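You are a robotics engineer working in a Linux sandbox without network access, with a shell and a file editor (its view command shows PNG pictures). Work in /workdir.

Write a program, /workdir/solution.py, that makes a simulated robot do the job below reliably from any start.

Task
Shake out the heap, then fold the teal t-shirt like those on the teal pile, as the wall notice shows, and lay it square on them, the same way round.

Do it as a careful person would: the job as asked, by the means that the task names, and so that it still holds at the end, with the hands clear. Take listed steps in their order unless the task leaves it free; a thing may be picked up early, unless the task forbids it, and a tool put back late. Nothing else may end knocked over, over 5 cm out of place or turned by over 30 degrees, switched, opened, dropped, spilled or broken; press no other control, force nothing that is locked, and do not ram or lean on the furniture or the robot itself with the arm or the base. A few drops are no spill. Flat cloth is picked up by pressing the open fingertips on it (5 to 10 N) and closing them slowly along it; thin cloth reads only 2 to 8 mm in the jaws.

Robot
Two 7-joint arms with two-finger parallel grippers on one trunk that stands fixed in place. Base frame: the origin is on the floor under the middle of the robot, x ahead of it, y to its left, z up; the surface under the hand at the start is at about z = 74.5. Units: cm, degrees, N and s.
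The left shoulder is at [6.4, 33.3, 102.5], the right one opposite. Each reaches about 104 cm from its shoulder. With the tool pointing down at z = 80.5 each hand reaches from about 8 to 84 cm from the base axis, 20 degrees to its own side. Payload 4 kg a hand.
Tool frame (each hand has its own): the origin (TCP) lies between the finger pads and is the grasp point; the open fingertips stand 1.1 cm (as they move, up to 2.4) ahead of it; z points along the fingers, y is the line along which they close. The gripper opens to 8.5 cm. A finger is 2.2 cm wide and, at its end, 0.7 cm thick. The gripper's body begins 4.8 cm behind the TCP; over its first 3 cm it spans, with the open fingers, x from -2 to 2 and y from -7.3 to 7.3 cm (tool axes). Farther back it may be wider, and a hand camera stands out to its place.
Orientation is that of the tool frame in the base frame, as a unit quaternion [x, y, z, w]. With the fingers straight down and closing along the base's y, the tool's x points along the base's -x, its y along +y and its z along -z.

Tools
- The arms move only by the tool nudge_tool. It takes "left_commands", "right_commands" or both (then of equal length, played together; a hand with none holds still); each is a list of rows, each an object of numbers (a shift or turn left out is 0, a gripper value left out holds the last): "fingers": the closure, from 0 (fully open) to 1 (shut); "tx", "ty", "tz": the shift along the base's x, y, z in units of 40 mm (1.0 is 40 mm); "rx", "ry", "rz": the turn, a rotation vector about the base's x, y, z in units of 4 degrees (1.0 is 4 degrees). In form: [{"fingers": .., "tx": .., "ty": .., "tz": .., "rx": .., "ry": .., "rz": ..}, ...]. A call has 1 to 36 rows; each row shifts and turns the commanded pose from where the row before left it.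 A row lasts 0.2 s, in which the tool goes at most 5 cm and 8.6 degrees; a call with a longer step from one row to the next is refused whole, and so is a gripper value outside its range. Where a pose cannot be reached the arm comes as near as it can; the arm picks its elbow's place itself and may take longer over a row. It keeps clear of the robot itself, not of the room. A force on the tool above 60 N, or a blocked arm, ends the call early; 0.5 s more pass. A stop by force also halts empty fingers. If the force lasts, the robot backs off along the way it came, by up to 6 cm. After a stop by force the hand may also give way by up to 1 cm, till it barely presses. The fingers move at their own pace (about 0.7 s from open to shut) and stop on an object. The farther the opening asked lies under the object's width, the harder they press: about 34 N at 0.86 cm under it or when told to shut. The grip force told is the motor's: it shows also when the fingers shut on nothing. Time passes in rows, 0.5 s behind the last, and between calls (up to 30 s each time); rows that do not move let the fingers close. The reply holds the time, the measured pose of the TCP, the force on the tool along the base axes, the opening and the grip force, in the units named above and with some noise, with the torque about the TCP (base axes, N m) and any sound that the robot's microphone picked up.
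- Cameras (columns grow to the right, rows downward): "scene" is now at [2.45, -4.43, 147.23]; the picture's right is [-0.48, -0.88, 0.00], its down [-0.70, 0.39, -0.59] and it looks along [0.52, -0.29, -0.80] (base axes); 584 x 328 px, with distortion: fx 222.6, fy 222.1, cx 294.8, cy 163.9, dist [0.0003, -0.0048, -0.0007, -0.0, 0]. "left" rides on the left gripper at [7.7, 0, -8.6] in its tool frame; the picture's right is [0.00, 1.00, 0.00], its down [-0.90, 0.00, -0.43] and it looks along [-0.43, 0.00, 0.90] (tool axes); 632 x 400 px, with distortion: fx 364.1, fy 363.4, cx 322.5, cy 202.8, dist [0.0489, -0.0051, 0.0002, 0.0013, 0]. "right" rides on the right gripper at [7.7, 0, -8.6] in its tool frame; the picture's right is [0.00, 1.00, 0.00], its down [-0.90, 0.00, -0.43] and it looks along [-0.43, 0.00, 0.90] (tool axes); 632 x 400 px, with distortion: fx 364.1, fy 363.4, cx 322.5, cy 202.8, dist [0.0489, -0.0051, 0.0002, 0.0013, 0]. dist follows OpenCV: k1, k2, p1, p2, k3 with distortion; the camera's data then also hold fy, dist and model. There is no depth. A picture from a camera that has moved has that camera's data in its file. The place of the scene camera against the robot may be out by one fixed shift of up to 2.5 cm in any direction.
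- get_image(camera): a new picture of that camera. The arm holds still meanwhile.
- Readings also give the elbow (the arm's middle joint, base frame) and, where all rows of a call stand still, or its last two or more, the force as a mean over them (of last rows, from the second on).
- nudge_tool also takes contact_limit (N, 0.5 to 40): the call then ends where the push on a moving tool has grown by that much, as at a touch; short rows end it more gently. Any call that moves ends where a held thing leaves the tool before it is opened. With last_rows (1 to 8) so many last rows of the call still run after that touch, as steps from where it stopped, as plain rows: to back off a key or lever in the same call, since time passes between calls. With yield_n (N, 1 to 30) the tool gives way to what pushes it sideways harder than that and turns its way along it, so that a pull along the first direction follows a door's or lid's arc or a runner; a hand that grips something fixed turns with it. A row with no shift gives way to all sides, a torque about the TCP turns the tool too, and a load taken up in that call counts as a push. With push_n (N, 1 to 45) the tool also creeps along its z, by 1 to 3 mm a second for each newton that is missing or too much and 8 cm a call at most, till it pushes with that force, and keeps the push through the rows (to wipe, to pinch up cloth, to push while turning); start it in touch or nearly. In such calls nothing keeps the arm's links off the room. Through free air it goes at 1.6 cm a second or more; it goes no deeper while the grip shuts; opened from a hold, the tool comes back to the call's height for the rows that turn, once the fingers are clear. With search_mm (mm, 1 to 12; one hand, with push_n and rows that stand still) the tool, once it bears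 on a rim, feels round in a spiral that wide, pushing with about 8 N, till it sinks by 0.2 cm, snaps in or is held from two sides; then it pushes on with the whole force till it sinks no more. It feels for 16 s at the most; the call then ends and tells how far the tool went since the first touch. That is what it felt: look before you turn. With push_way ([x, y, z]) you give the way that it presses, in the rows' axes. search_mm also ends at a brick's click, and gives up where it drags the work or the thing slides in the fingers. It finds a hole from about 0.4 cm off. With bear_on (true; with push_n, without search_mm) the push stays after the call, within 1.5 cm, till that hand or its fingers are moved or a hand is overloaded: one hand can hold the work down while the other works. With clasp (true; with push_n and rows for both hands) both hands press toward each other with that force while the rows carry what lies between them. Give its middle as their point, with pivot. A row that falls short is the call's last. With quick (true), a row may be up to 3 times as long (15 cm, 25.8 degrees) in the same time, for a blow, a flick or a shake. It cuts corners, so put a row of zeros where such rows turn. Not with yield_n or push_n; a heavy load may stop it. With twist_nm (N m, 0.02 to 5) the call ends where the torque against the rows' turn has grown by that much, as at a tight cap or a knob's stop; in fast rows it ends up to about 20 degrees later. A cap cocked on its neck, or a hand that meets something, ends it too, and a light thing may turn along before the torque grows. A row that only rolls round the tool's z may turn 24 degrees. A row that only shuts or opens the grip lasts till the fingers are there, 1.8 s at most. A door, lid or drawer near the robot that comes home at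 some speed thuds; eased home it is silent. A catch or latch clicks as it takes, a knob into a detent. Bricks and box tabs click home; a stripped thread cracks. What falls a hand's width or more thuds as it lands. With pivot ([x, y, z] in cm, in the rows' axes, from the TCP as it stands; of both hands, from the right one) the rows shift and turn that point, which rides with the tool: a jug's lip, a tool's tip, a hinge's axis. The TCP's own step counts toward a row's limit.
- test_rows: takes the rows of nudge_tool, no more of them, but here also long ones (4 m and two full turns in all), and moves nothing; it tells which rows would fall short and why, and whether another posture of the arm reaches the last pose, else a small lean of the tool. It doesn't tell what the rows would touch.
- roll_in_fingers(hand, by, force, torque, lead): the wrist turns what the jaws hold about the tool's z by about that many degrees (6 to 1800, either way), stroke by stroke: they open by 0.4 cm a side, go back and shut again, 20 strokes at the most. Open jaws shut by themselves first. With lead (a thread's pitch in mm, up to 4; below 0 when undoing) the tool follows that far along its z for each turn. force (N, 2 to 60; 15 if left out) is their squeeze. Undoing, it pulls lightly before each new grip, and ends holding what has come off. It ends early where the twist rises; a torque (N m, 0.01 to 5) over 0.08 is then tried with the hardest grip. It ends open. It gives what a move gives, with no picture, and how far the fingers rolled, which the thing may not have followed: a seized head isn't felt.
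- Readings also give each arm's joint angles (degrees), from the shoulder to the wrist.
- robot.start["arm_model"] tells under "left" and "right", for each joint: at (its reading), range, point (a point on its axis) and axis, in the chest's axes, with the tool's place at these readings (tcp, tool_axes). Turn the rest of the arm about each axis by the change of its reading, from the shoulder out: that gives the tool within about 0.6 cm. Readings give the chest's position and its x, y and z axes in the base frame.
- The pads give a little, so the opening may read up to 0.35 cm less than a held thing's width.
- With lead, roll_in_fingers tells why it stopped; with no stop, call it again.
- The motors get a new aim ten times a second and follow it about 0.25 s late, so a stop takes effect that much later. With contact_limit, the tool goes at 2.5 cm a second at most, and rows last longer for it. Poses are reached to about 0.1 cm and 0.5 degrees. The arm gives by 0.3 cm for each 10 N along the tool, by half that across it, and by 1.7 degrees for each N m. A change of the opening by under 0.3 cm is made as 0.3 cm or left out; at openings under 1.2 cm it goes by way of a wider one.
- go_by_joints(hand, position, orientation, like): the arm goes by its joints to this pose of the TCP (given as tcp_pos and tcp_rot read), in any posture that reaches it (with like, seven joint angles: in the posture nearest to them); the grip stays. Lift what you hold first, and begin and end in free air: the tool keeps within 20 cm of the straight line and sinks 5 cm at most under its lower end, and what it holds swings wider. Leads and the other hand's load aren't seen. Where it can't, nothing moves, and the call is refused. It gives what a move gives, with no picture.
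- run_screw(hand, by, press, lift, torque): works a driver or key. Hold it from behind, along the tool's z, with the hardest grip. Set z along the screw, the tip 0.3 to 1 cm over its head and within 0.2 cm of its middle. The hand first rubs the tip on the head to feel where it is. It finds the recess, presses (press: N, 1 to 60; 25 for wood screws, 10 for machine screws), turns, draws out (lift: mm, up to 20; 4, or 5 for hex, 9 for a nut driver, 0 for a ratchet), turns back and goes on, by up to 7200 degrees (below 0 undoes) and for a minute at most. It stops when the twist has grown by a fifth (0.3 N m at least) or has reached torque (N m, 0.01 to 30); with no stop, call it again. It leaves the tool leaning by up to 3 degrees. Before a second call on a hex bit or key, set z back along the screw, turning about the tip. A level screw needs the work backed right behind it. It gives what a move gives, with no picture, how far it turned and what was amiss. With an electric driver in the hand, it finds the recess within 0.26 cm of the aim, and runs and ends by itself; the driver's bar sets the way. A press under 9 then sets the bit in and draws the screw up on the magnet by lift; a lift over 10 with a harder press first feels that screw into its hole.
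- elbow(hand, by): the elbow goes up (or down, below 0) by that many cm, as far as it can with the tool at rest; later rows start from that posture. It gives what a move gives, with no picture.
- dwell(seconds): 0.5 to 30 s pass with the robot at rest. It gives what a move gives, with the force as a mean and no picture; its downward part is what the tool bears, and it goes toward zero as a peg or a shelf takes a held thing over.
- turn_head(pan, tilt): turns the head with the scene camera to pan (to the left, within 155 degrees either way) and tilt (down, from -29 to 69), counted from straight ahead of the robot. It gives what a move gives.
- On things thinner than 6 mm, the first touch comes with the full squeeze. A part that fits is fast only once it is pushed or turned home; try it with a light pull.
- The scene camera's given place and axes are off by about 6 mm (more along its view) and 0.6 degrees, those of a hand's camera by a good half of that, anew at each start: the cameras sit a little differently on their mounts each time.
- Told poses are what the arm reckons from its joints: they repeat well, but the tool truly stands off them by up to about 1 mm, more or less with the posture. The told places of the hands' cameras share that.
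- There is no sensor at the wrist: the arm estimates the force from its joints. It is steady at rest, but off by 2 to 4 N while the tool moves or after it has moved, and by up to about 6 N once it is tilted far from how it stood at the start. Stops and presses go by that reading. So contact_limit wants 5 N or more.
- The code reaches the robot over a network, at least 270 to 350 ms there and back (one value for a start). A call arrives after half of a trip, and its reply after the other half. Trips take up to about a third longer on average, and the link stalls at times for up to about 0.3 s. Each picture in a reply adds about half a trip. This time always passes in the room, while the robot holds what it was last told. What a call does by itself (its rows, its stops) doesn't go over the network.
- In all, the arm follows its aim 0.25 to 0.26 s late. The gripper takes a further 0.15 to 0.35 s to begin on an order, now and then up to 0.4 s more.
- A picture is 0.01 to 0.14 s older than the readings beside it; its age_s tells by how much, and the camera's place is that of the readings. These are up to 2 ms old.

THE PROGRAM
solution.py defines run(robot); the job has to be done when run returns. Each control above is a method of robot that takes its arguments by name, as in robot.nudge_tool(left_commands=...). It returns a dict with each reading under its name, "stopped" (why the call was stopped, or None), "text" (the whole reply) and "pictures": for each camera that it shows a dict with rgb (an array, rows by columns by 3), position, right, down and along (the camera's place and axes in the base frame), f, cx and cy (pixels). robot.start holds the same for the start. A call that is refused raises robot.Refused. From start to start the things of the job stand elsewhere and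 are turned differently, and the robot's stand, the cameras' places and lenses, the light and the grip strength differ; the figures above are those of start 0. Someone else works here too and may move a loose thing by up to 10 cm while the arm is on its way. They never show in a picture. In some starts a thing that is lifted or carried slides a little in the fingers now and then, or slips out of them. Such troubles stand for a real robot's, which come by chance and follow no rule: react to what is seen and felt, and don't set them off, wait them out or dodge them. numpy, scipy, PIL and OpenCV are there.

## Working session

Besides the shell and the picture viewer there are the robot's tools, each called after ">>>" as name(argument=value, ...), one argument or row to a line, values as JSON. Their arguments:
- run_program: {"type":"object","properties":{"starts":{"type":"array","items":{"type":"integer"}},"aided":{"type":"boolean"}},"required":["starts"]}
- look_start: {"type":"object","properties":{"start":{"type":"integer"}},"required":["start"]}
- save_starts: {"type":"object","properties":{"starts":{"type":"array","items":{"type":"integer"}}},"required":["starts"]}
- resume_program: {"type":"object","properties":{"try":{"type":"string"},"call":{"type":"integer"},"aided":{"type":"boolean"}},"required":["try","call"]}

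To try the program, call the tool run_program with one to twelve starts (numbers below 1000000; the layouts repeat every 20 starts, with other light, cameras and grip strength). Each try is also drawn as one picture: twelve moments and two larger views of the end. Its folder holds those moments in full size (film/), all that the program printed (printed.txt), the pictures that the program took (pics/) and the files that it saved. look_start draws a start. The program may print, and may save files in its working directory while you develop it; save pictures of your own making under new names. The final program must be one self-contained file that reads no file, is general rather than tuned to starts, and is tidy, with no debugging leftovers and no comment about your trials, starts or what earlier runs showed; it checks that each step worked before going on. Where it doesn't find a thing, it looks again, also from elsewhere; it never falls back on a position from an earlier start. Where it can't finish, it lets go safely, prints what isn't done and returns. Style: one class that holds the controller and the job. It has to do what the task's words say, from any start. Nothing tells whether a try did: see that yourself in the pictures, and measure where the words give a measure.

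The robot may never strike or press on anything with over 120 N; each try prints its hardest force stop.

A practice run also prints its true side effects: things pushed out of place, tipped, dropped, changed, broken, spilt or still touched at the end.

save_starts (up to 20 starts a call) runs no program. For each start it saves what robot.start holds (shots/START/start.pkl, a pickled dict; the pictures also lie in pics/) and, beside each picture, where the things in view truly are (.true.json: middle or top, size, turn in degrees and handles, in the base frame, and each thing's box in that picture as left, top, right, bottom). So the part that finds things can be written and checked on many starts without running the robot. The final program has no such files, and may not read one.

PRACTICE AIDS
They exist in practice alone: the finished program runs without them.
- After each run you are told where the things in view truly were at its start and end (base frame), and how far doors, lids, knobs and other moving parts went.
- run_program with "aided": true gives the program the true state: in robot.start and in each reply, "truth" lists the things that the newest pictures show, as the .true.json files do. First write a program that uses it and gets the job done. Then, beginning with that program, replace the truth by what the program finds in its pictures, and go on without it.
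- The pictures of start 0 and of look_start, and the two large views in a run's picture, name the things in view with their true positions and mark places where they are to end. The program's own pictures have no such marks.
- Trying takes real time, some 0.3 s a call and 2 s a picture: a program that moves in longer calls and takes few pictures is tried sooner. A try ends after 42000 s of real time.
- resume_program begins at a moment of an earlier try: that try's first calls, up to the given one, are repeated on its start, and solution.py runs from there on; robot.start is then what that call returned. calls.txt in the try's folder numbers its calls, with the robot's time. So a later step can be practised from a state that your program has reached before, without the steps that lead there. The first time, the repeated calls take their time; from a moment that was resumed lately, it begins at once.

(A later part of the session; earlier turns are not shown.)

```bash
cd /workdir; ls dev dev/src; wc -l dev/src/*
```

```text
dev:
__pycache__
a.pkl
a.png
a123.png
a456.png
af.pkl
b.pkl
b.png
b123.png
b456.png
batch.t0
bf.pkl
bot.py
build.sh
cloth.py
dry.py
dry2.py
exp006.py
exp019.py
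exp020.py
exp021.py
exp022.py
geo.py
hands.py
hooks.py
ix.py
jit.py
kin.py
lib.py
mock.py
mont.py
o.png
o2.png
per.py
r.png
r2.pkl
r3.pkl
r4.pkl
render.py
run2.sh
s.png
s2.pkl
s3.pkl
s4.pkl
script.py
src
t1.py
t10.py
t11.py
t12.py
t13.py
t14.py
t15.py
t2.py
t3.py
t4.py
t5.py
t6.py
t7.py
t8.py
t9.py
tl.py
tm.py
tv.py
two.sh
v2.py
x23.py
x24.py

dev/src:
a_base.py
b_ctl.py
c_grip.py
d1_open.py
d2_fold.py
e_pile.py
f_stack.py
  303 dev/src/a_base.py
  133 dev/src/b_ctl.py
   49 dev/src/c_grip.py
   69 dev/src/d1_open.py
   94 dev/src/d2_fold.py
   48 dev/src/e_pile.py
   46 dev/src/f_stack.py
  742 total
```

```bash
cd /workdir/dev; cat src/a_base.py src/b_ctl.py
```

```text
"""Shake out the teal t-shirt, fold it as the wall notice shows and lay it on the pile.

Places are given in the table's frame: u runs to the right along the table, v away from the
robot and z up from its top, in cm. A *frame* is (u, v, turn) of a thing lying on the table.
A *pose* of a hand is (u, v, z) of its shut fingertips, their lean from straight down toward
u and v, and the heading of the hand's camera, in degrees.

Only the right hand reaches the pile, and it takes two hands to lay the folded shirt down flat.
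So the pile is slid to where both reach, and slid back with the shirt on it.
"""
import re
from types import SimpleNamespace

import cv2
import numpy as np
from scipy import ndimage
from scipy.spatial.transform import Rotation

L, R = "left", "right"
AXES = np.array([[-1, -1, 0], [1, -1, 0], [0, 0, 2 ** .5]]) / 2 ** .5   # u, v, z in the base frame
ORIGIN = np.array([0, 0, 74.5])
NEAR_EDGE, BACK_EDGE = 48.6, 120.5
SHOULDER = {L: AXES @ ([6.4, 33.3, 102.5] - ORIGIN), R: AXES @ ([6.4, -33.3, 102.5] - ORIGIN)}
UPPER_ARM, FOREARM, HAND, FINGERTIP = 42.08, 31.44, 33.35, 2.4
OPEN, EMPTY = 8.5, 0.15                 # openings: widest, and less than any cloth reads

PARKED = np.array([-34, 38, 16, 1, 15, 85])      # the left hand's pose when it is not needed

# One half of the flat shirt, from the middle of its hem, and the size of a folded one.
HEM, PIT, CUFF, TIP = (22.4, 0), (22.6, 40), (26.2, 37.3), (35.4, 48)
SLEEVE_TOP, SHOULDER_END, NECK = (28.6, 55), (20.5, 60.6), (7.8, 67)
WIDTH, LENGTH, PILE_TOP = 28.6, 36.0, 3.9

LAID = np.array([-13, 51.5, 0])                  # the frame in which the shirt is laid out for folding

# The map that pictures are drawn onto.
PIXELS = 4.0
MAP_U, MAP_V = np.meshgrid(np.arange(-66, 104, 1 / PIXELS), np.arange(36, 121, 1 / PIXELS))
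MAP_CORNER = np.array([MAP_U[0, 0], MAP_V[0, 0]])


def unit(azimuth):
    angle = np.radians(azimuth)
    return np.stack([np.cos(angle), np.sin(angle)], -1)


def bearing(way):
    return np.degrees(np.arctan2(way[..., 1], way[..., 0]))


def place(frame, points):
    """Where points given in a frame (or in each of many frames) lie on the table."""
    frame, points = np.asarray(frame, float), np.asarray(points, float)
    if frame.ndim > 1 and points.ndim > 1:
        frame = frame[:, None]
    turn = frame[..., 2]
    return frame[..., :2] + points[..., :1] * unit(turn) + points[..., 1:] * unit(turn + 90)


def within(frame, points):
    """Points on the table, as seen from a frame."""
    return place([0, 0, -frame[2]], np.asarray(points) - frame[:2])


def outline(corners, side=1, step=1.0):
    """Evenly spaced points and their outward normals along an anticlockwise polyline."""
    corners = np.array(corners, float)
    run = np.r_[0, np.cumsum(np.linalg.norm(np.diff(corners, axis=0), axis=1))]
    marks = np.arange(step / 2, run[-1], step)
    points = np.stack([np.interp(marks, run, corners[:, k]) for k in (0, 1)], 1)
    normals = unit(bearing(np.gradient(points, axis=0)) - 90)
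    return np.stack([points, normals]) * [side, 1]


# ---------------------------------------------------------------- poses of the hands

def pose(at, height, azimuth=90.0, tilt=0.0, heading=None):
    """Fingertips over `at`, leaning by `tilt` toward `azimuth`."""
    return np.r_[at[:2], height, tilt * unit(azimuth), azimuth if heading is None else heading]


def shifted(p, way=(0, 0), up=0.0):
    return p + np.r_[way, up, 0, 0, 0]


def attitude(p):
    """The tool's axes (as columns) in the table's frame."""
    p = np.asarray(p)
    lean = Rotation.from_rotvec(np.radians(np.stack([p[..., 4], -p[..., 3], 0 * p[..., 3]], -1)))
    down = Rotation.from_euler("xz", np.stack([0 * p[..., 5] + 180, p[..., 5]], -1), degrees=True)
    return (lean * down).as_matrix()


def pose_from(tips, axes, near):
    """The pose of these tool axes, with its heading unwound to lie near `near`."""
    lean = np.degrees(np.arccos(np.clip(-axes[2, 2], -1, 1))) * unit(bearing(axes[:, 2]))
    heading = -bearing((attitude(np.r_[tips, lean, 0]).T @ axes)[:, 0])
    return np.r_[tips, lean, (heading - near + 180) % 360 - 180 + near]


def pointing(lean):
    tilt = np.radians(np.linalg.norm(lean, axis=-1, keepdims=True))
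    return np.concatenate([np.sin(tilt) * unit(bearing(lean)), -np.cos(tilt)], -1)


def strain(hand, tips, way):
    """How far the elbow and the wrist go beyond their easy range with the fingers along `way`."""
    wrist = np.asarray(tips) - HAND * way - SHOULDER[hand]
    out = np.hypot(wrist[..., 0], wrist[..., 1])
    span = np.hypot(out, wrist[..., 2])
    elbow = np.arccos(np.clip((span ** 2 - UPPER_ARM ** 2 - FOREARM ** 2) / (2 * UPPER_ARM * FOREARM), -1, 1))
    slope = np.arctan2(out, wrist[..., 2]) + elbow \
        - np.arctan2(FOREARM * np.sin(elbow), UPPER_ARM + FOREARM * np.cos(elbow))
    outward = (way[..., :2] * wrist[..., :2]).sum(-1) / out
    bend = np.degrees(np.arccos(np.clip(np.sin(slope) * outward + np.cos(slope) * way[..., 2], -1, 1)))
    bend *= np.sign(np.cos(slope) * outward - np.sin(slope) * way[..., 2])
    excess = [20 * (span - 71.5), 6 * (np.degrees(elbow) - 141), 3 * (10 - bend), 3 * (bend - 105), 3 * (12 - out)]
    return np.maximum(excess, 0).sum(0)


def eased(hand, p):
    """The pose, leaning more or less where the arm needs it."""
    way = p[3:5] + 8 * unit(bearing(p[:2] - SHOULDER[hand][:2]))
    more = np.arange(-60, 100, .5)
    leans = p[3:5] + more[:, None] * unit(bearing(way))
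    return np.r_[p[:3], leans[np.argmin(np.abs(more) + strain(hand, p[:3], pointing(leans)))], p[5]]


def fingertip_retreat(gap):
    """How far open fingertips stand behind shut ones."""
    return 1.3 * (gap / OPEN) ** 2.6


def stance(hand, at, closing, gap, height=0.0, scoop=0.0, pitch=0.0, heading=None, firm=False):
    """A reachable pose whose lower fingertip rests at `height`, the jaws' middle over `at`.

    The jaws close along azimuth `closing` (if `firm`, exactly; else the tips are kept level
    instead). They lean by `scoop` that way, and by about `pitch` toward the camera's heading.
    """
    wanted = bearing(at - SHOULDER[hand][:2]) if heading is None else heading
    square = closing + 90 + 180 * np.round((wanted - closing - 90) / 180)
    swing, bank = ([0.], np.arange(-10, 11, 2.)) if firm else (np.arange(-60, 61, 2.), [0.])
    swing, bank, nod = (g.ravel() for g in np.meshgrid(swing, bank, np.arange(-30, 66, 1.)))
    sideways = (bank + scoop) * np.sign(unit(closing) @ unit(square + 90))
    axes = Rotation.from_euler("yxz", np.c_[nod, 180 + sideways, square + swing], degrees=True).as_matrix()
    cost = np.abs(swing) + 1.5 * np.abs(bank) + .7 * np.abs(nod - pitch)
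    axes = axes[np.argmin(cost + strain(hand, np.r_[at, height + 1], axes[:, :, 2]))]
    tips = np.r_[at, height] + fingertip_retreat(gap) * axes[:, 2]
    tips[:2] += .8 * np.clip(4 * axes[2, 0], -1, 1) * axes[:2, 0]
    tips[2] += 1.1 * abs(axes[2, 0]) + (gap / 2 + .7) * abs(axes[2, 1])
    return pose_from(tips, axes, square)


def arc(start, end, rise):
    """Waypoints that carry a held edge over from one pose to another."""
    shape = (.1, .4), (.4, 1), (.6, 1), (.88, .5), (1, 0)
    return [shifted(start + (end - start) * share, up=rise * part) for share, part in shape]


# ---------------------------------------------------------------- pictures

def project(picture, points):
    """Pixel places of points given in the table's frame."""
    camera = np.array([picture[k] for k in ("right", "down", "along")], float)
    seen = (points @ AXES + ORIGIN - np.array(picture["position"], float)) @ camera.T
    x, y = (seen[..., k] / np.maximum(seen[..., 2], 1e-3) for k in (0, 1))
    k1, k2, p1, p2, k3 = picture["dist"]
    r2 = np.minimum(x * x + y * y, 4)
    radial = 1 + k1 * r2 + k2 * r2 ** 2 + k3 * r2 ** 3
    return (picture["f"] * (x * radial + 2 * p1 * x * y + p2 * (r2 + 2 * x * x)) + picture["cx"],
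            picture["fy"] * (y * radial + p1 * (r2 + 2 * y * y) + 2 * p2 * x * y) + picture["cy"])


def unhidden(picture, gap):
    """The pixels of a hand's camera that its own fingers leave free."""
    free = np.ones(picture["rgb"].shape[:2], np.float32)
    tip = FINGERTIP + .1 - fingertip_retreat(gap)
    profile = (-.15, tip), (1.2, tip), (-.15, -3), (2.2, -1.5), (4.5, -5)
    for side in (-1, 1):
        finger = np.array([[x, side * (gap / 2 + y), z] for x in (-1.3, 1.3) for y, z in profile])
        seen = (finger - [7.7, 0, -8.6]) @ np.array([[0, 1, 0], [-.9, 0, -.43], [-.43, 0, .9]]).T
        pixels = seen[:, :2] / seen[:, 2:] * picture["f"] + [picture["cx"], picture["cy"]]
        cv2.fillConvexPoly(free, cv2.convexHull(pixels.astype(np.int32)), 0)
    free[:3] = 0
    return cv2.erode(free, np.ones((9, 9)))


def top_view(picture, gap, height):
    """A hand's picture on the map, for things at this height: what is seen, teal, and print."""
    cols, rows = (a.astype(np.float32) for a in project(picture, np.dstack([MAP_U, MAP_V, 0 * MAP_U + height])))
    rgb = cv2.remap(cv2.GaussianBlur(picture["rgb"].astype(np.float32), (0, 0), .7), cols, rows, cv2.INTER_LINEAR)
    seen = cv2.remap(unhidden(picture, gap), cols, rows, cv2.INTER_LINEAR) > .99
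    hue = np.log((rgb[..., 1] + rgb[..., 2]) / 2 + 6) - np.log(rgb[..., 0] + 6)
    on_table = seen & (MAP_V > NEAR_EDGE + 1.5)
    table_hue = min(np.percentile(hue[on_table], 20), .2) if on_table.any() else 0
    teal = ndimage.binary_opening(seen & (hue > table_hue + .2))
    bare = on_table & (np.abs(hue - table_hue) < .03)
    printed = on_table & (hue < table_hue - .06) & (ndimage.distance_transform_edt(~teal) < 5 * PIXELS)
    printed = ndimage.binary_opening(printed & (rgb[..., 0] > (np.median(rgb[bare, 0]) if bare.any() else 150)))
    foot = AXES @ (picture["position"] - ORIGIN)
    slant = np.where(seen, np.hypot(MAP_U - foot[0], MAP_V - foot[1]) / foot[2], np.inf)
    return SimpleNamespace(rgb=rgb, seen=seen, teal=teal, printed=printed, slant=slant)


def merged(views):
    """One map from several, each place taken from the view that looks down on it most steeply."""
    best = np.argmin([view.slant for view in views], axis=0)
    rows, cols = np.indices(best.shape)
    return SimpleNamespace(**{name: np.array([vars(view)[name] for view in views])[best, rows, cols]
                              for name in vars(views[0])})


def patch(view, near, least=40):
    """The patch of cloth nearest to a place, with its rim and the distance from that; or None."""
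    away, nearest = ndimage.distance_transform_edt(~view.seen, return_indices=True)
    cloth = view.teal | ndimage.binary_dilation(view.printed, iterations=2)
    labels, _ = ndimage.label(ndimage.binary_fill_holes(cloth[tuple(nearest)] & (away < 6 * PIXELS)))
    large = np.bincount(labels[view.seen], minlength=labels.max() + 1) > least * PIXELS ** 2
    large[0] = False
    if not large.any():
        return None
    mask = labels == labels.flat[np.argmin(np.where(large[labels], np.hypot(MAP_U - near[0], MAP_V - near[1]), 1e9))]
    outside = ndimage.distance_transform_edt(~mask) - ndimage.distance_transform_edt(mask) + mask - .5
    outside = ndimage.gaussian_filter(outside / PIXELS, 1)
    rim = max(cv2.findContours(mask.astype(np.uint8), cv2.RETR_EXTERNAL, cv2.CHAIN_APPROX_NONE)[0], key=len)
    rim = outline(rim[::-1, 0] / PIXELS + MAP_CORNER, step=.5)[0]
    return SimpleNamespace(
        mask=mask, seen=view.seen.astype(np.float32), outside=outside, slope=np.gradient(outside, 1 / PIXELS)[::-1],
        rim=rim, points=np.c_[MAP_U[mask], MAP_V[mask]], area=mask.sum() / PIXELS ** 2,
        print_points=np.c_[MAP_U[mask & view.printed], MAP_V[mask & view.printed]])


def sample(field, points):
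    cells = (np.asarray(points) - MAP_CORNER) * PIXELS
    return ndimage.map_coordinates(field, [cells[..., 1], cells[..., 0]], order=1, mode="nearest")


def fit(cloth, shape, guesses, tolerance=.8):
    """The frame in which an outline best follows the patch's rim, and the share of it that does."""
    frames = np.atleast_2d(np.array(guesses, float))
    for scale in (4, 3, 2, 2, 1.5, 1, 1, tolerance, tolerance, tolerance, None):
        points = place(frames, shape[0])
        miss, seen = sample(cloth.outside, points), sample(cloth.seen, points) > .9
        slope = np.stack([sample(s, points) for s in cloth.slope], -1)
        alike = seen & ((slope * place(frames * [0, 0, 1], shape[1])).sum(-1) > .3)
        if scale:
            arm = points - frames[:, None, :2]
            rate = np.dstack([slope, np.radians(slope[..., 1] * arm[..., 0] - slope[..., 0] * arm[..., 1])])
            weight = alike / (1 + (miss / scale) ** 2) ** 2
            normal = np.einsum("gp,gpi,gpj->gij", weight, rate, rate) + np.diag([.2, .2, .02])
            frames = frames - np.linalg.solve(normal, np.einsum("gp,gpi,gp->gi", weight, rate, miss)[..., None])[..., 0]
    share = (alike * np.exp(-(miss / tolerance) ** 2 / 2)).sum(1) / np.maximum(seen.sum(1), .7 * seen.shape[1])
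    return frames[np.argmax(share)], share.max()


def edge_along(cloth, start, azimuth, reach):
    """Where a line from inside the patch leaves it, if that is in view; else None."""
    line = start + np.arange(0, reach, .05)[:, None] * unit(azimuth)
    beyond = np.nonzero(sample(cloth.outside, line) > 0)[0]
    if len(beyond) and beyond[0] and sample(cloth.seen, line[beyond[:1]])[0] > .9:
        return line[beyond[0]]
    return None


def protrusion(cloth):
    """The end of the lobe that sticks out most from a heap, and the azimuth that it points to."""
    depth = -cloth.outside
    radius = min(7, depth.max() - 1)
    beyond = ndimage.distance_transform_edt(depth < radius) / PIXELS
    rim = cloth.rim[(sample(cloth.seen, cloth.rim) > .9) & (cloth.rim[:, 1] > NEAR_EDGE + 2)]
    tip = rim[np.argmax(sample(beyond, rim))]
    return tip, outward(cloth, tip)


def outward(cloth, tip):
    """The azimuth in which the patch points at a place on its rim."""
    return bearing(tip - cloth.points[np.linalg.norm(cloth.points - tip, axis=1) < 8].mean(0))


def around(frame, shift, turn):
    """Guesses near a frame, turned about the middle of the shirt's body."""
    middle = np.array([0, 35])
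    return [np.r_[place(frame, middle) + [du, dv] - place([0, 0, frame[2] + dt], middle), frame[2] + dt]
            for du in (-shift, 0, shift) for dv in (-shift, 0, shift) for dt in (-turn, 0, turn)]


def sleeve(side):
    return outline([CUFF, TIP, SLEEVE_TOP, SHOULDER_END, NECK], side)


def flank(side):
    return outline([(10, 0), HEM, (PIT[0], PIT[1] - 5)], side)


def box(cloth):
    """The frame and the size of the upright rectangle that a folded shirt fills."""
    def spans(turn, share):
        return np.percentile(place([0, 0, -turn], cloth.rim), [share, 100 - share], axis=0)
    turn = min(np.arange(-40, 40, .5), key=lambda t: np.prod(np.diff(spans(t, 4), axis=0)))
    low, high = np.c_[spans(turn, 9)[:, 0], spans(turn, 1.5)[:, 1]]
    return np.r_[place([0, 0, turn], (low + high) / 2), turn], high - low


class ShirtFolder:
    """Drives the two arms and does the job. A step that goes wrong raises RuntimeError."""

    def __init__(self, robot):
        self.robot = robot
        self.reading = robot.start
        self.poses = {}                 # where each hand will be once the queued rows have run
        self.rows = []                  # per row: hand -> (pose, opening or None)
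        self.pile = None                # the pile's frame when last seen
        for hand in (L, R):
            self.resync(hand)

    # ------------------------------------------------------------ moving

    def measured(self, hand):
        """The place of the hand's TCP and its axes, in the base frame."""
        return np.array(self.reading[hand + "_tcp_pos"]), Rotation.from_quat(self.reading[hand + "_tcp_rot"]).as_matrix()

    def resync(self, hand):
        tcp, axes = self.measured(hand)
        tips = AXES @ (tcp + FINGERTIP * axes[:, 2] - ORIGIN)
        self.poses[hand] = pose_from(tips, AXES @ axes, self.poses[hand][5] if hand in self.poses else 90)

    def gap(self, hand):
        return self.reading[hand + "_finger_gap"]

    def holds(self, hand):
        return EMPTY < self.gap(hand) < 2.5

    def go(self, paths, step=4.8, turn=8.0, gaps=None):
        """Queue a joint move of the hands through their waypoints (or to a single pose)."""
        paths = {hand: list(np.atleast_2d(path)) for hand, path in paths.items()}
        count = max(map(len, paths.values()))
        fine, effort = {}, 1e-9
        for hand, path in paths.items():
            path = [self.poses[hand]] * (count + 1 - len(path)) + path
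            between = [eased(hand, p) for a, b in zip(path, path[1:]) for p in np.linspace(a, b, 17)[1:]]
            fine[hand] = np.array(path[:1] + between)
            axes = attitude(fine[hand])
            shifts = np.linalg.norm(np.diff(fine[hand][:, :3] - FINGERTIP * axes[:, :, 2], axis=0), axis=1)
            turns = np.degrees(Rotation.from_matrix(axes[1:] @ axes[:-1].transpose(0, 2, 1)).magnitude())
            effort = np.maximum(effort, np.maximum(shifts / step, turns / turn))
            self.poses[hand] = fine[hand][-1]
        run = np.r_[0, np.cumsum(effort)]
        for mark in np.linspace(0, run[-1], int(np.ceil(run[-1])) + 1)[1:]:
            self.rows.append({hand: (np.array([np.interp(mark, run, column) for column in fine[hand].T]),
                                     (gaps or {}).get(hand)) for hand in paths})

    def creep(self, gaps, count, way=(0, 0), up=.05):
        """Queue rows that barely move, while the fingers go to these openings."""
        for _ in range(count):
            for hand in gaps:
                self.poses[hand] = shifted(self.poses[hand], way, up)
            self.rows.append({hand: (self.poses[hand], gap) for hand, gap in gaps.items()})

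    def commands(self, hand, rows, longest):
        tcp, axes = self.measured(hand)
        commands = []
        for row in rows:
            p, gap = row.get(hand, (None, None))
            shift = turn = np.zeros(3)
            if p is not None:
                aim = AXES.T @ attitude(p)
                shift = p[:3] @ AXES + ORIGIN - FINGERTIP * aim[:, 2] - tcp
                turn = Rotation.from_matrix(aim @ axes.T).as_rotvec(degrees=True)
                shift = shift * min(1, 4.98 * longest / (np.linalg.norm(shift) + 1e-9))
                turn = turn * min(1, 8.55 * longest / (np.linalg.norm(turn) + 1e-9))
                tcp, axes = tcp + shift, Rotation.from_rotvec(turn, degrees=True).as_matrix() @ axes
            commands.append(dict(zip(("tx", "ty", "tz", "rx", "ry", "rz"), (np.r_[shift, turn] / 4).tolist())))
            if gap is not None:
                commands[-1]["fingers"] = float(1 - gap / OPEN)
        return commands

    def play(self, closing=(), **options):
        """Run the queued rows, and check that the hands got there and kept what they held."""
        rows, self.rows = self.rows, []
        while rows:
            part = rows[:int(np.ceil(len(rows) / np.ceil(len(rows) / 36)))]
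            hands = [hand for hand in (L, R) if any(hand in row for row in part)]
            self.reading = self.robot.nudge_tool(
                **{hand + "_commands": self.commands(hand, part, 3 if options.get("quick") else 1) for hand in hands},
                **options)
            stop, text = self.reading["stopped"], self.reading["text"]
            row = re.search(r"stopped in row (\d+)", text)
            trouble = None
            if any(self.gap(hand) < EMPTY for hand in (L, R) if hand not in closing):
                trouble = "the cloth slipped out of the fingers"
            elif "out of reach" in text:
                trouble = "a place is out of reach"
            elif stop and "contact_limit" not in options and not (row and "left the tool" in text):
                trouble = f"a move was stopped: {stop}"
            if trouble or "contact_limit" in options or "push_n" in options:
                for hand in (L, R):
                    self.resync(hand)
                if trouble:
                    raise RuntimeError(trouble)
                return
            rows = rows[max(1, int(row.group(1)) - 1) if stop else len(part):]

    # ------------------------------------------------------------ looking

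    def view(self, hand, height=.4):
        return top_view(self.robot.get_image(camera=hand)["pictures"][hand], self.gap(hand), height)

    def look(self, spots, height=.4, park=True):
        """Bring the right hand over these places, open, and return what its camera sees."""
        views = []
        for spot in np.atleast_2d(spots) - [0, 6]:
            here = self.poses[R]
            azimuth = np.clip(bearing(spot - SHOULDER[R][:2]) + 5, 62, 95)
            paths = {R: [shifted(here, up=max(0, 14 - here[2])), pose(spot, 51, azimuth, 22, 90)]}
            if park and not np.allclose(self.poses[L], PARKED, atol=2):
                paths[L] = self.aside()
            self.go(paths, gaps={R: OPEN})
            self.play()
            views.append(self.view(R, height))
        return merged(views)

    def raise_elbows(self):
        """Keep each arm upright, and so out of the other's way."""
        for hand in (L, R):
            pitch, roll = np.radians(self.reading[hand + "_joint angles"][1:3])
            if abs(np.sin(pitch) * np.sin(roll)) > .2:
                self.reading = self.robot.elbow(hand=hand, by=20)

    def shirt_in(self, view, near):
        """The patch of cloth nearest to a place, leaving out the pile."""
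        across, along = within(self.pile, np.dstack([MAP_U, MAP_V])).transpose(2, 0, 1)
        view.seen &= (across < -WIDTH / 2 - 2) | (across > WIDTH / 2 + 6) | (np.abs(along) > LENGTH / 2 + 4)
        cloth = patch(view, near)
        if cloth is None:
            raise RuntimeError("the shirt is not in view")
        return cloth
```

```bash
cd /workdir/dev; cat src/c_grip.py src/d1_open.py src/d2_fold.py
```

```text
    # ------------------------------------------------------------ gripping

    def bear(self, hands, force):
        """Lower or raise fingertips that touch until they press with about this force."""
        for _ in range(5):
            lack = {hand: force - self.reading[hand + "_ft_force"][2] for hand in hands}
            moves = {hand: shifted(self.poses[hand], up=-np.clip(n / 18, -1, .4))
                     for hand, n in lack.items() if abs(n) > 5}
            if not moves:
                return
            self.go(moves)
            self.play()

    def pinch(self, grips, force=8.0, rise=2.0):
        """Press the open fingertips on the cloth and close them; try wider if they come up empty.

        `grips` holds the arguments of each hand's stance.
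        """
        for wider in (0, 1.5, 3):
            opening = {hand: grip["gap"] + wider for hand, grip in grips.items()}
            spots = {hand: stance(hand, **{**grip, "gap": opening[hand]}) for hand, grip in grips.items()}
            if wider:
                self.creep(opening, 4)
            else:
                self.go({hand: shifted(p, up=8) for hand, p in spots.items()}, gaps=opening)
            self.go({hand: shifted(p, up=2) for hand, p in spots.items()})
            self.go({hand: shifted(p, up=-force / 25) for hand, p in spots.items()}, step=1.5)
            self.play()
            self.bear(spots, force)
            self.creep(dict.fromkeys(spots, 0), 5, (.03, .03), .02)
            self.go({hand: shifted(self.poses[hand], up=rise + force / 25) for hand in spots})
            self.play(closing=spots)
            grips = {hand: grip for hand, grip in grips.items() if not self.holds(hand)}
            if not grips:
                return
        raise RuntimeError("the fingers did not get hold of the cloth")

    def release(self, hands, azimuth, stroke=0.0, gap=3.5):
        """Queue: open a little, stroke the held edge out toward `azimuth`, and rise."""
        self.creep(dict.fromkeys(hands, gap), 4, .15 * unit(azimuth), .02)
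        if stroke:
            self.go({hand: shifted(self.poses[hand], stroke * unit(azimuth)) for hand in hands}, step=2)
        self.go({hand: shifted(self.poses[hand], up=6) for hand in hands})

    def aside(self):
        """The left hand's way to its place off the table."""
        here = self.poses[L]
        return [np.r_[(here[:2] + PARKED[:2]) / 2, max(here[2], 15), (here[3:] + PARKED[3:]) / 2], PARKED]

    # ------------------------------------------------------------ shaking out

    def find_heap(self):
        """The shirt's patch, seen from right above, wherever it lies on the table."""
        for near in np.array([(-10, 75), (-35, 75), (20, 75), (-10, 102)], float):
            try:
                middle = self.shirt_in(self.look(near, 1.0), near).points.mean(0)
            except RuntimeError:
                continue
            self.raise_elbows()
            return self.shirt_in(self.look(np.clip(middle, (-30, 62), (30, 95)), 1.0), middle)
        raise RuntimeError("the shirt is not on the table")

    def hang_and_shake(self):
        """Lift the heap by an end that sticks out, shake it, and lay it down full length."""
        tip, azimuth = protrusion(self.find_heap())
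        self.pinch({R: dict(at=tip - 2.8 * unit(azimuth), closing=azimuth + 90, gap=6, height=.2)})
        top = pose((-36, 68), 80, 135, 80)
        self.go({R: [shifted(self.poses[R], up=22), top]})
        self.play()
        for _ in range(3):
            self.go({R: shifted(top, (4, 0), -7)}, step=14, turn=24)
            self.creep({R: 0}, 1)
            self.go({R: top}, step=14, turn=24)
            self.creep({R: 0}, 1)
        self.play(quick=True)
        self.go({R: [pose((-2, 65), 46, 110, 40), pose((31, 64), 11, 80, 0)]})
        self.go({L: pose((-31, 52), 30, 90, 30)}, gaps={L: OPEN})
        self.play()

    def spread_by_the_ends(self):
        """Take the other end too, and lay the shirt down hanging between the hands."""
        cloth = self.shirt_in(self.view(L, 1.0), (-25, 64))
        tail = cloth.rim[np.argmin(cloth.rim[:, 0])]
        if np.linalg.norm(tail - self.poses[R][:2]) < 52:
            raise RuntimeError("the shirt was not held by an end")
        azimuth = outward(cloth, tail)
        self.pinch({L: dict(at=tail - 3 * unit(azimuth), closing=azimuth + 90, gap=6.5, height=.2)})
        self.go({L: [pose((-30, 68), 25, 92, 50), pose((-34, 77), 51.5, 95, 88)],
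                 R: [pose((29, 78), 28, 90, 30), pose((28, 89), 53.5, 112, 70)]})
        self.play()
        self.go({R: shifted(self.poses[R], (10, 2))}, step=1)
        self.play(contact_limit=6)
        span = self.poses[R][0] - 1.5
        self.go({L: [pose((-34, 47), 13, 95, 25), pose((-34, 40), 5.5, 95, 15)],
                 R: [pose((span, 59), 14, 80, 5), pose((span, 52), 6, 70, 0)]})
        self.release([R], -90, gap=5)

    def lay_by_a_side(self):
        """Take the sleeve that now lies free, and lay the shirt down to the right, collar away."""
        corner, tip = self.poses[L][:2], self.poses[R][:2]
        turn = bearing(tip - corner) - bearing(np.add(TIP, HEM))
        guess = np.r_[corner - place([0, 0, turn], [2.5 - HEM[0], 3]), turn]
        cloth = self.shirt_in(self.look((-2, 78), park=False), (0, 70))
        frame, share = fit(cloth, sleeve(-1), around(guess, 5, 12))
        if share < .45:
            raise RuntimeError("no sleeve lies free")
        self.pinch({R: dict(at=place(frame, [-26.4, 53.8]), closing=frame[2] + 15, gap=5.5, pitch=10)})
        self.lay_to_the_right()

    def lay_to_the_right(self):
        """Hang the shirt from the side that the hands hold, and lay it down with that side on the right."""
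        self.go({L: [pose((-35, 48), 22, 90, 35), pose((-42, 53), 57, 95, 55)],
                 R: [pose((-14, 93), 26, 90, 50), pose((-33, 101.5), 62, 115, 80)]})
        self.creep({L: 0, R: 0}, 2)
        self.go({L: [pose((7, 49), 10, 70, 30), pose((14, 48.5), 4, 65, 30)],
                 R: [pose((22, 96), 11, 85, 25), pose((30, 95.5), 4, 80, 20)]})
        self.release((L, R), 0, gap=4.5)

    # ------------------------------------------------------------ folding

    def find_side(self, side, guess):
        """The shirt's patch, and the frames that its flank and its sleeve on one side lie in."""
        spots = place(guess, [[14 * side, 8], [16 * side, 48]])
        cloth = self.shirt_in(self.look(np.maximum(spots, (-20, 60))), place(guess, [0, 35]))
        self.raise_elbows()
        body, body_share = fit(cloth, flank(side), around(guess, 5, 8))
        arm, arm_share = fit(cloth, sleeve(side), around(body, 3, 8))
        if min(body_share, arm_share) < .45:
            raise RuntimeError("the shirt's side does not lie open")
        return cloth, body, arm

    def hem_corner(self, cloth, body, side):
        """The grip across the flank, just above the hem."""
        edge = edge_along(cloth, place(body, [17 * side, 3]), body[2] + 90 - 90 * side, 9)
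        if edge is None:
            raise RuntimeError("the hem's corner is not in view")
        return dict(at=edge + place([0, 0, body[2]], [-1.1 * side, -.5]), closing=body[2], gap=4.5, pitch=10)

    def lay_face_down(self):
        """Lift the shirt by its left side, lay it out smooth, and fold that side in."""
        for _ in range(2):
            cloth, body, arm = self.find_side(-1, np.array([-3, 49, -12]))
            grips = {L: self.hem_corner(cloth, body, -1),
                     R: dict(at=place(arm, [-26.6, 54]), closing=arm[2] + 10, gap=5.5, pitch=10)}
            self.pinch(grips)
            if len(cloth.print_points) < 25 * PIXELS ** 2:
                break
            self.lay_to_the_right()
        else:
            raise RuntimeError("the shirt does not lie face down")
        u, v = LAID[:2]
        left = [pose((u + 3, v + 3), 25, 80, 30), pose((u + 18, v + 3), 52, 72, 50), pose((u + 30, v + 3), 60, 66, 55),
                pose((u + 28, v + 2.5), 46, 68, 45), pose((u - 9, v + 2.5), 9, 85, 20), pose((u - 20.5, v + 2.5), 3.5, 90, 20)]
        right = [pose((u, 0), 30, 100, 45), pose((u + 21, 0), 60, 92, 65), pose((u + 46, 0), 67, 85, 70),
                 pose((u + 30, 0), 52, 88, 55), pose((u - 11, 0), 13, 100, 45), pose((u - 25, 0), 5.5, 112, 50)]
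        for near, far in zip(left, right):
            far[1] = near[1] + np.sqrt(51.6 ** 2 - (far[0] - near[0]) ** 2 - (far[2] - near[2]) ** 2)
        self.go({L: left, R: right})
        self.play()
        ends = {L: pose((u - 5.8, v + 2.5), 2.6, 90, 15), R: pose((u - 2.5, v + 53.8), 4, 98, 40)}
        self.go({L: arc(self.poses[L], ends[L], 3), R: arc(self.poses[R], ends[R], 5.5)}, step=3.5)
        self.release((L, R), 0, stroke=1.5)

    def fold_right_side(self):
        """Fold the other side in, so that the shirt is as wide as those on the pile."""
        cloth, body, arm = self.find_side(1, LAID)
        folds = [edge_along(cloth, place(body, [0, y]), body[2] + 180, 25) for y in range(4, 58, 4)]
        folds = [within(body, edge)[0] for edge in folds if edge is not None]
        if not folds or not 10.5 < -np.median(folds) < 18:
            raise RuntimeError("the left side is not folded in")
        line = WIDTH / 2 + .6 * (np.median(folds) + WIDTH / 2)
        ends = cloth.rim[np.linalg.norm(cloth.rim - place(arm, TIP), axis=1) < 6]
        tip = ends[np.argmax(ends @ unit(body[2]))]
        grips = {L: self.hem_corner(cloth, body, 1), R: dict(at=tip - 1.7 * unit(body[2]), closing=body[2], gap=4.5, pitch=10)}
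        self.pinch(grips, rise=1.5)
        paths = {}
        for hand, height, rise, short in ((L, 2.6, 3, 0), (R, 4.5, 8, 2)):
            across, along = within(body, grips[hand]["at"])
            end = place(body, [2 * line + short - across, along])
            paths[hand] = arc(self.poses[hand], np.r_[end, height, self.poses[hand][3:]], rise)
        self.go(paths, step=3.5)
        self.release((L, R), body[2] + 180, stroke=1.5)

    def fold_hem(self):
        """Draw the shirt nearer by its hem, and lay the hem up to the shoulders."""
        middle = place(LAID, [0, 33])
        cloth = self.shirt_in(self.look(place(LAID, [[0, 48], [0, 10]]), .8), middle)
        frame, size = box(cloth)
        if abs(size[0] - WIDTH) > 3.5 or abs(size[1] - NECK[1]) > 6:
            raise RuntimeError("the sides are not folded in")
        turn, grips = frame[2], {}
        for hand, side in ((L, -1), (R, 1)):
            fold = edge_along(cloth, place(frame, [0, 3 - size[1] / 2]), turn + 90 - 90 * side, 20)
            edge = fold is not None and edge_along(cloth, place([*fold, turn], [-2 * side, 3]), turn - 90, 10)
            if not isinstance(edge, np.ndarray):
                raise RuntimeError("the hem is not in view")
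            grips[hand] = dict(at=edge + HEM_BITE * unit(turn + 90), closing=turn + 90, gap=HEM_GAP, scoop=6, firm=True,
                               heading=180)
            if HEM_SIDE:
                grips[hand] = dict(at=place([*edge, turn], [1.2 * side, 1.8]), closing=turn + 90 + 90 * side, gap=HEM_GAP, scoop=5,
                                   firm=True, pitch=25)
        self.pinch(grips)
        paths = {}
        for hand, side in ((L, -1), (R, 1)):
            at, heading = grips[hand]["at"], self.poses[hand][5]
            line = lambda v: at + (v - at[1]) * unit(turn + 90) / unit(turn + 90)[1] + .3 * side * unit(turn)
            paths[hand] = [pose(line(v), height, 90, 0, heading + (hand == R) * swing) for v, height, swing in
                           ((43, 8, 0), (29.5, 20, 0), (46, 23, 0), (60, 15, 0), (HEM_END, HEM_HEIGHT, 0))]
        paths[R][-1][4] = -20
        self.go(paths, step=4)
        self.release((L, R), turn + 90, stroke=HEM_STROKE, gap=3)
```

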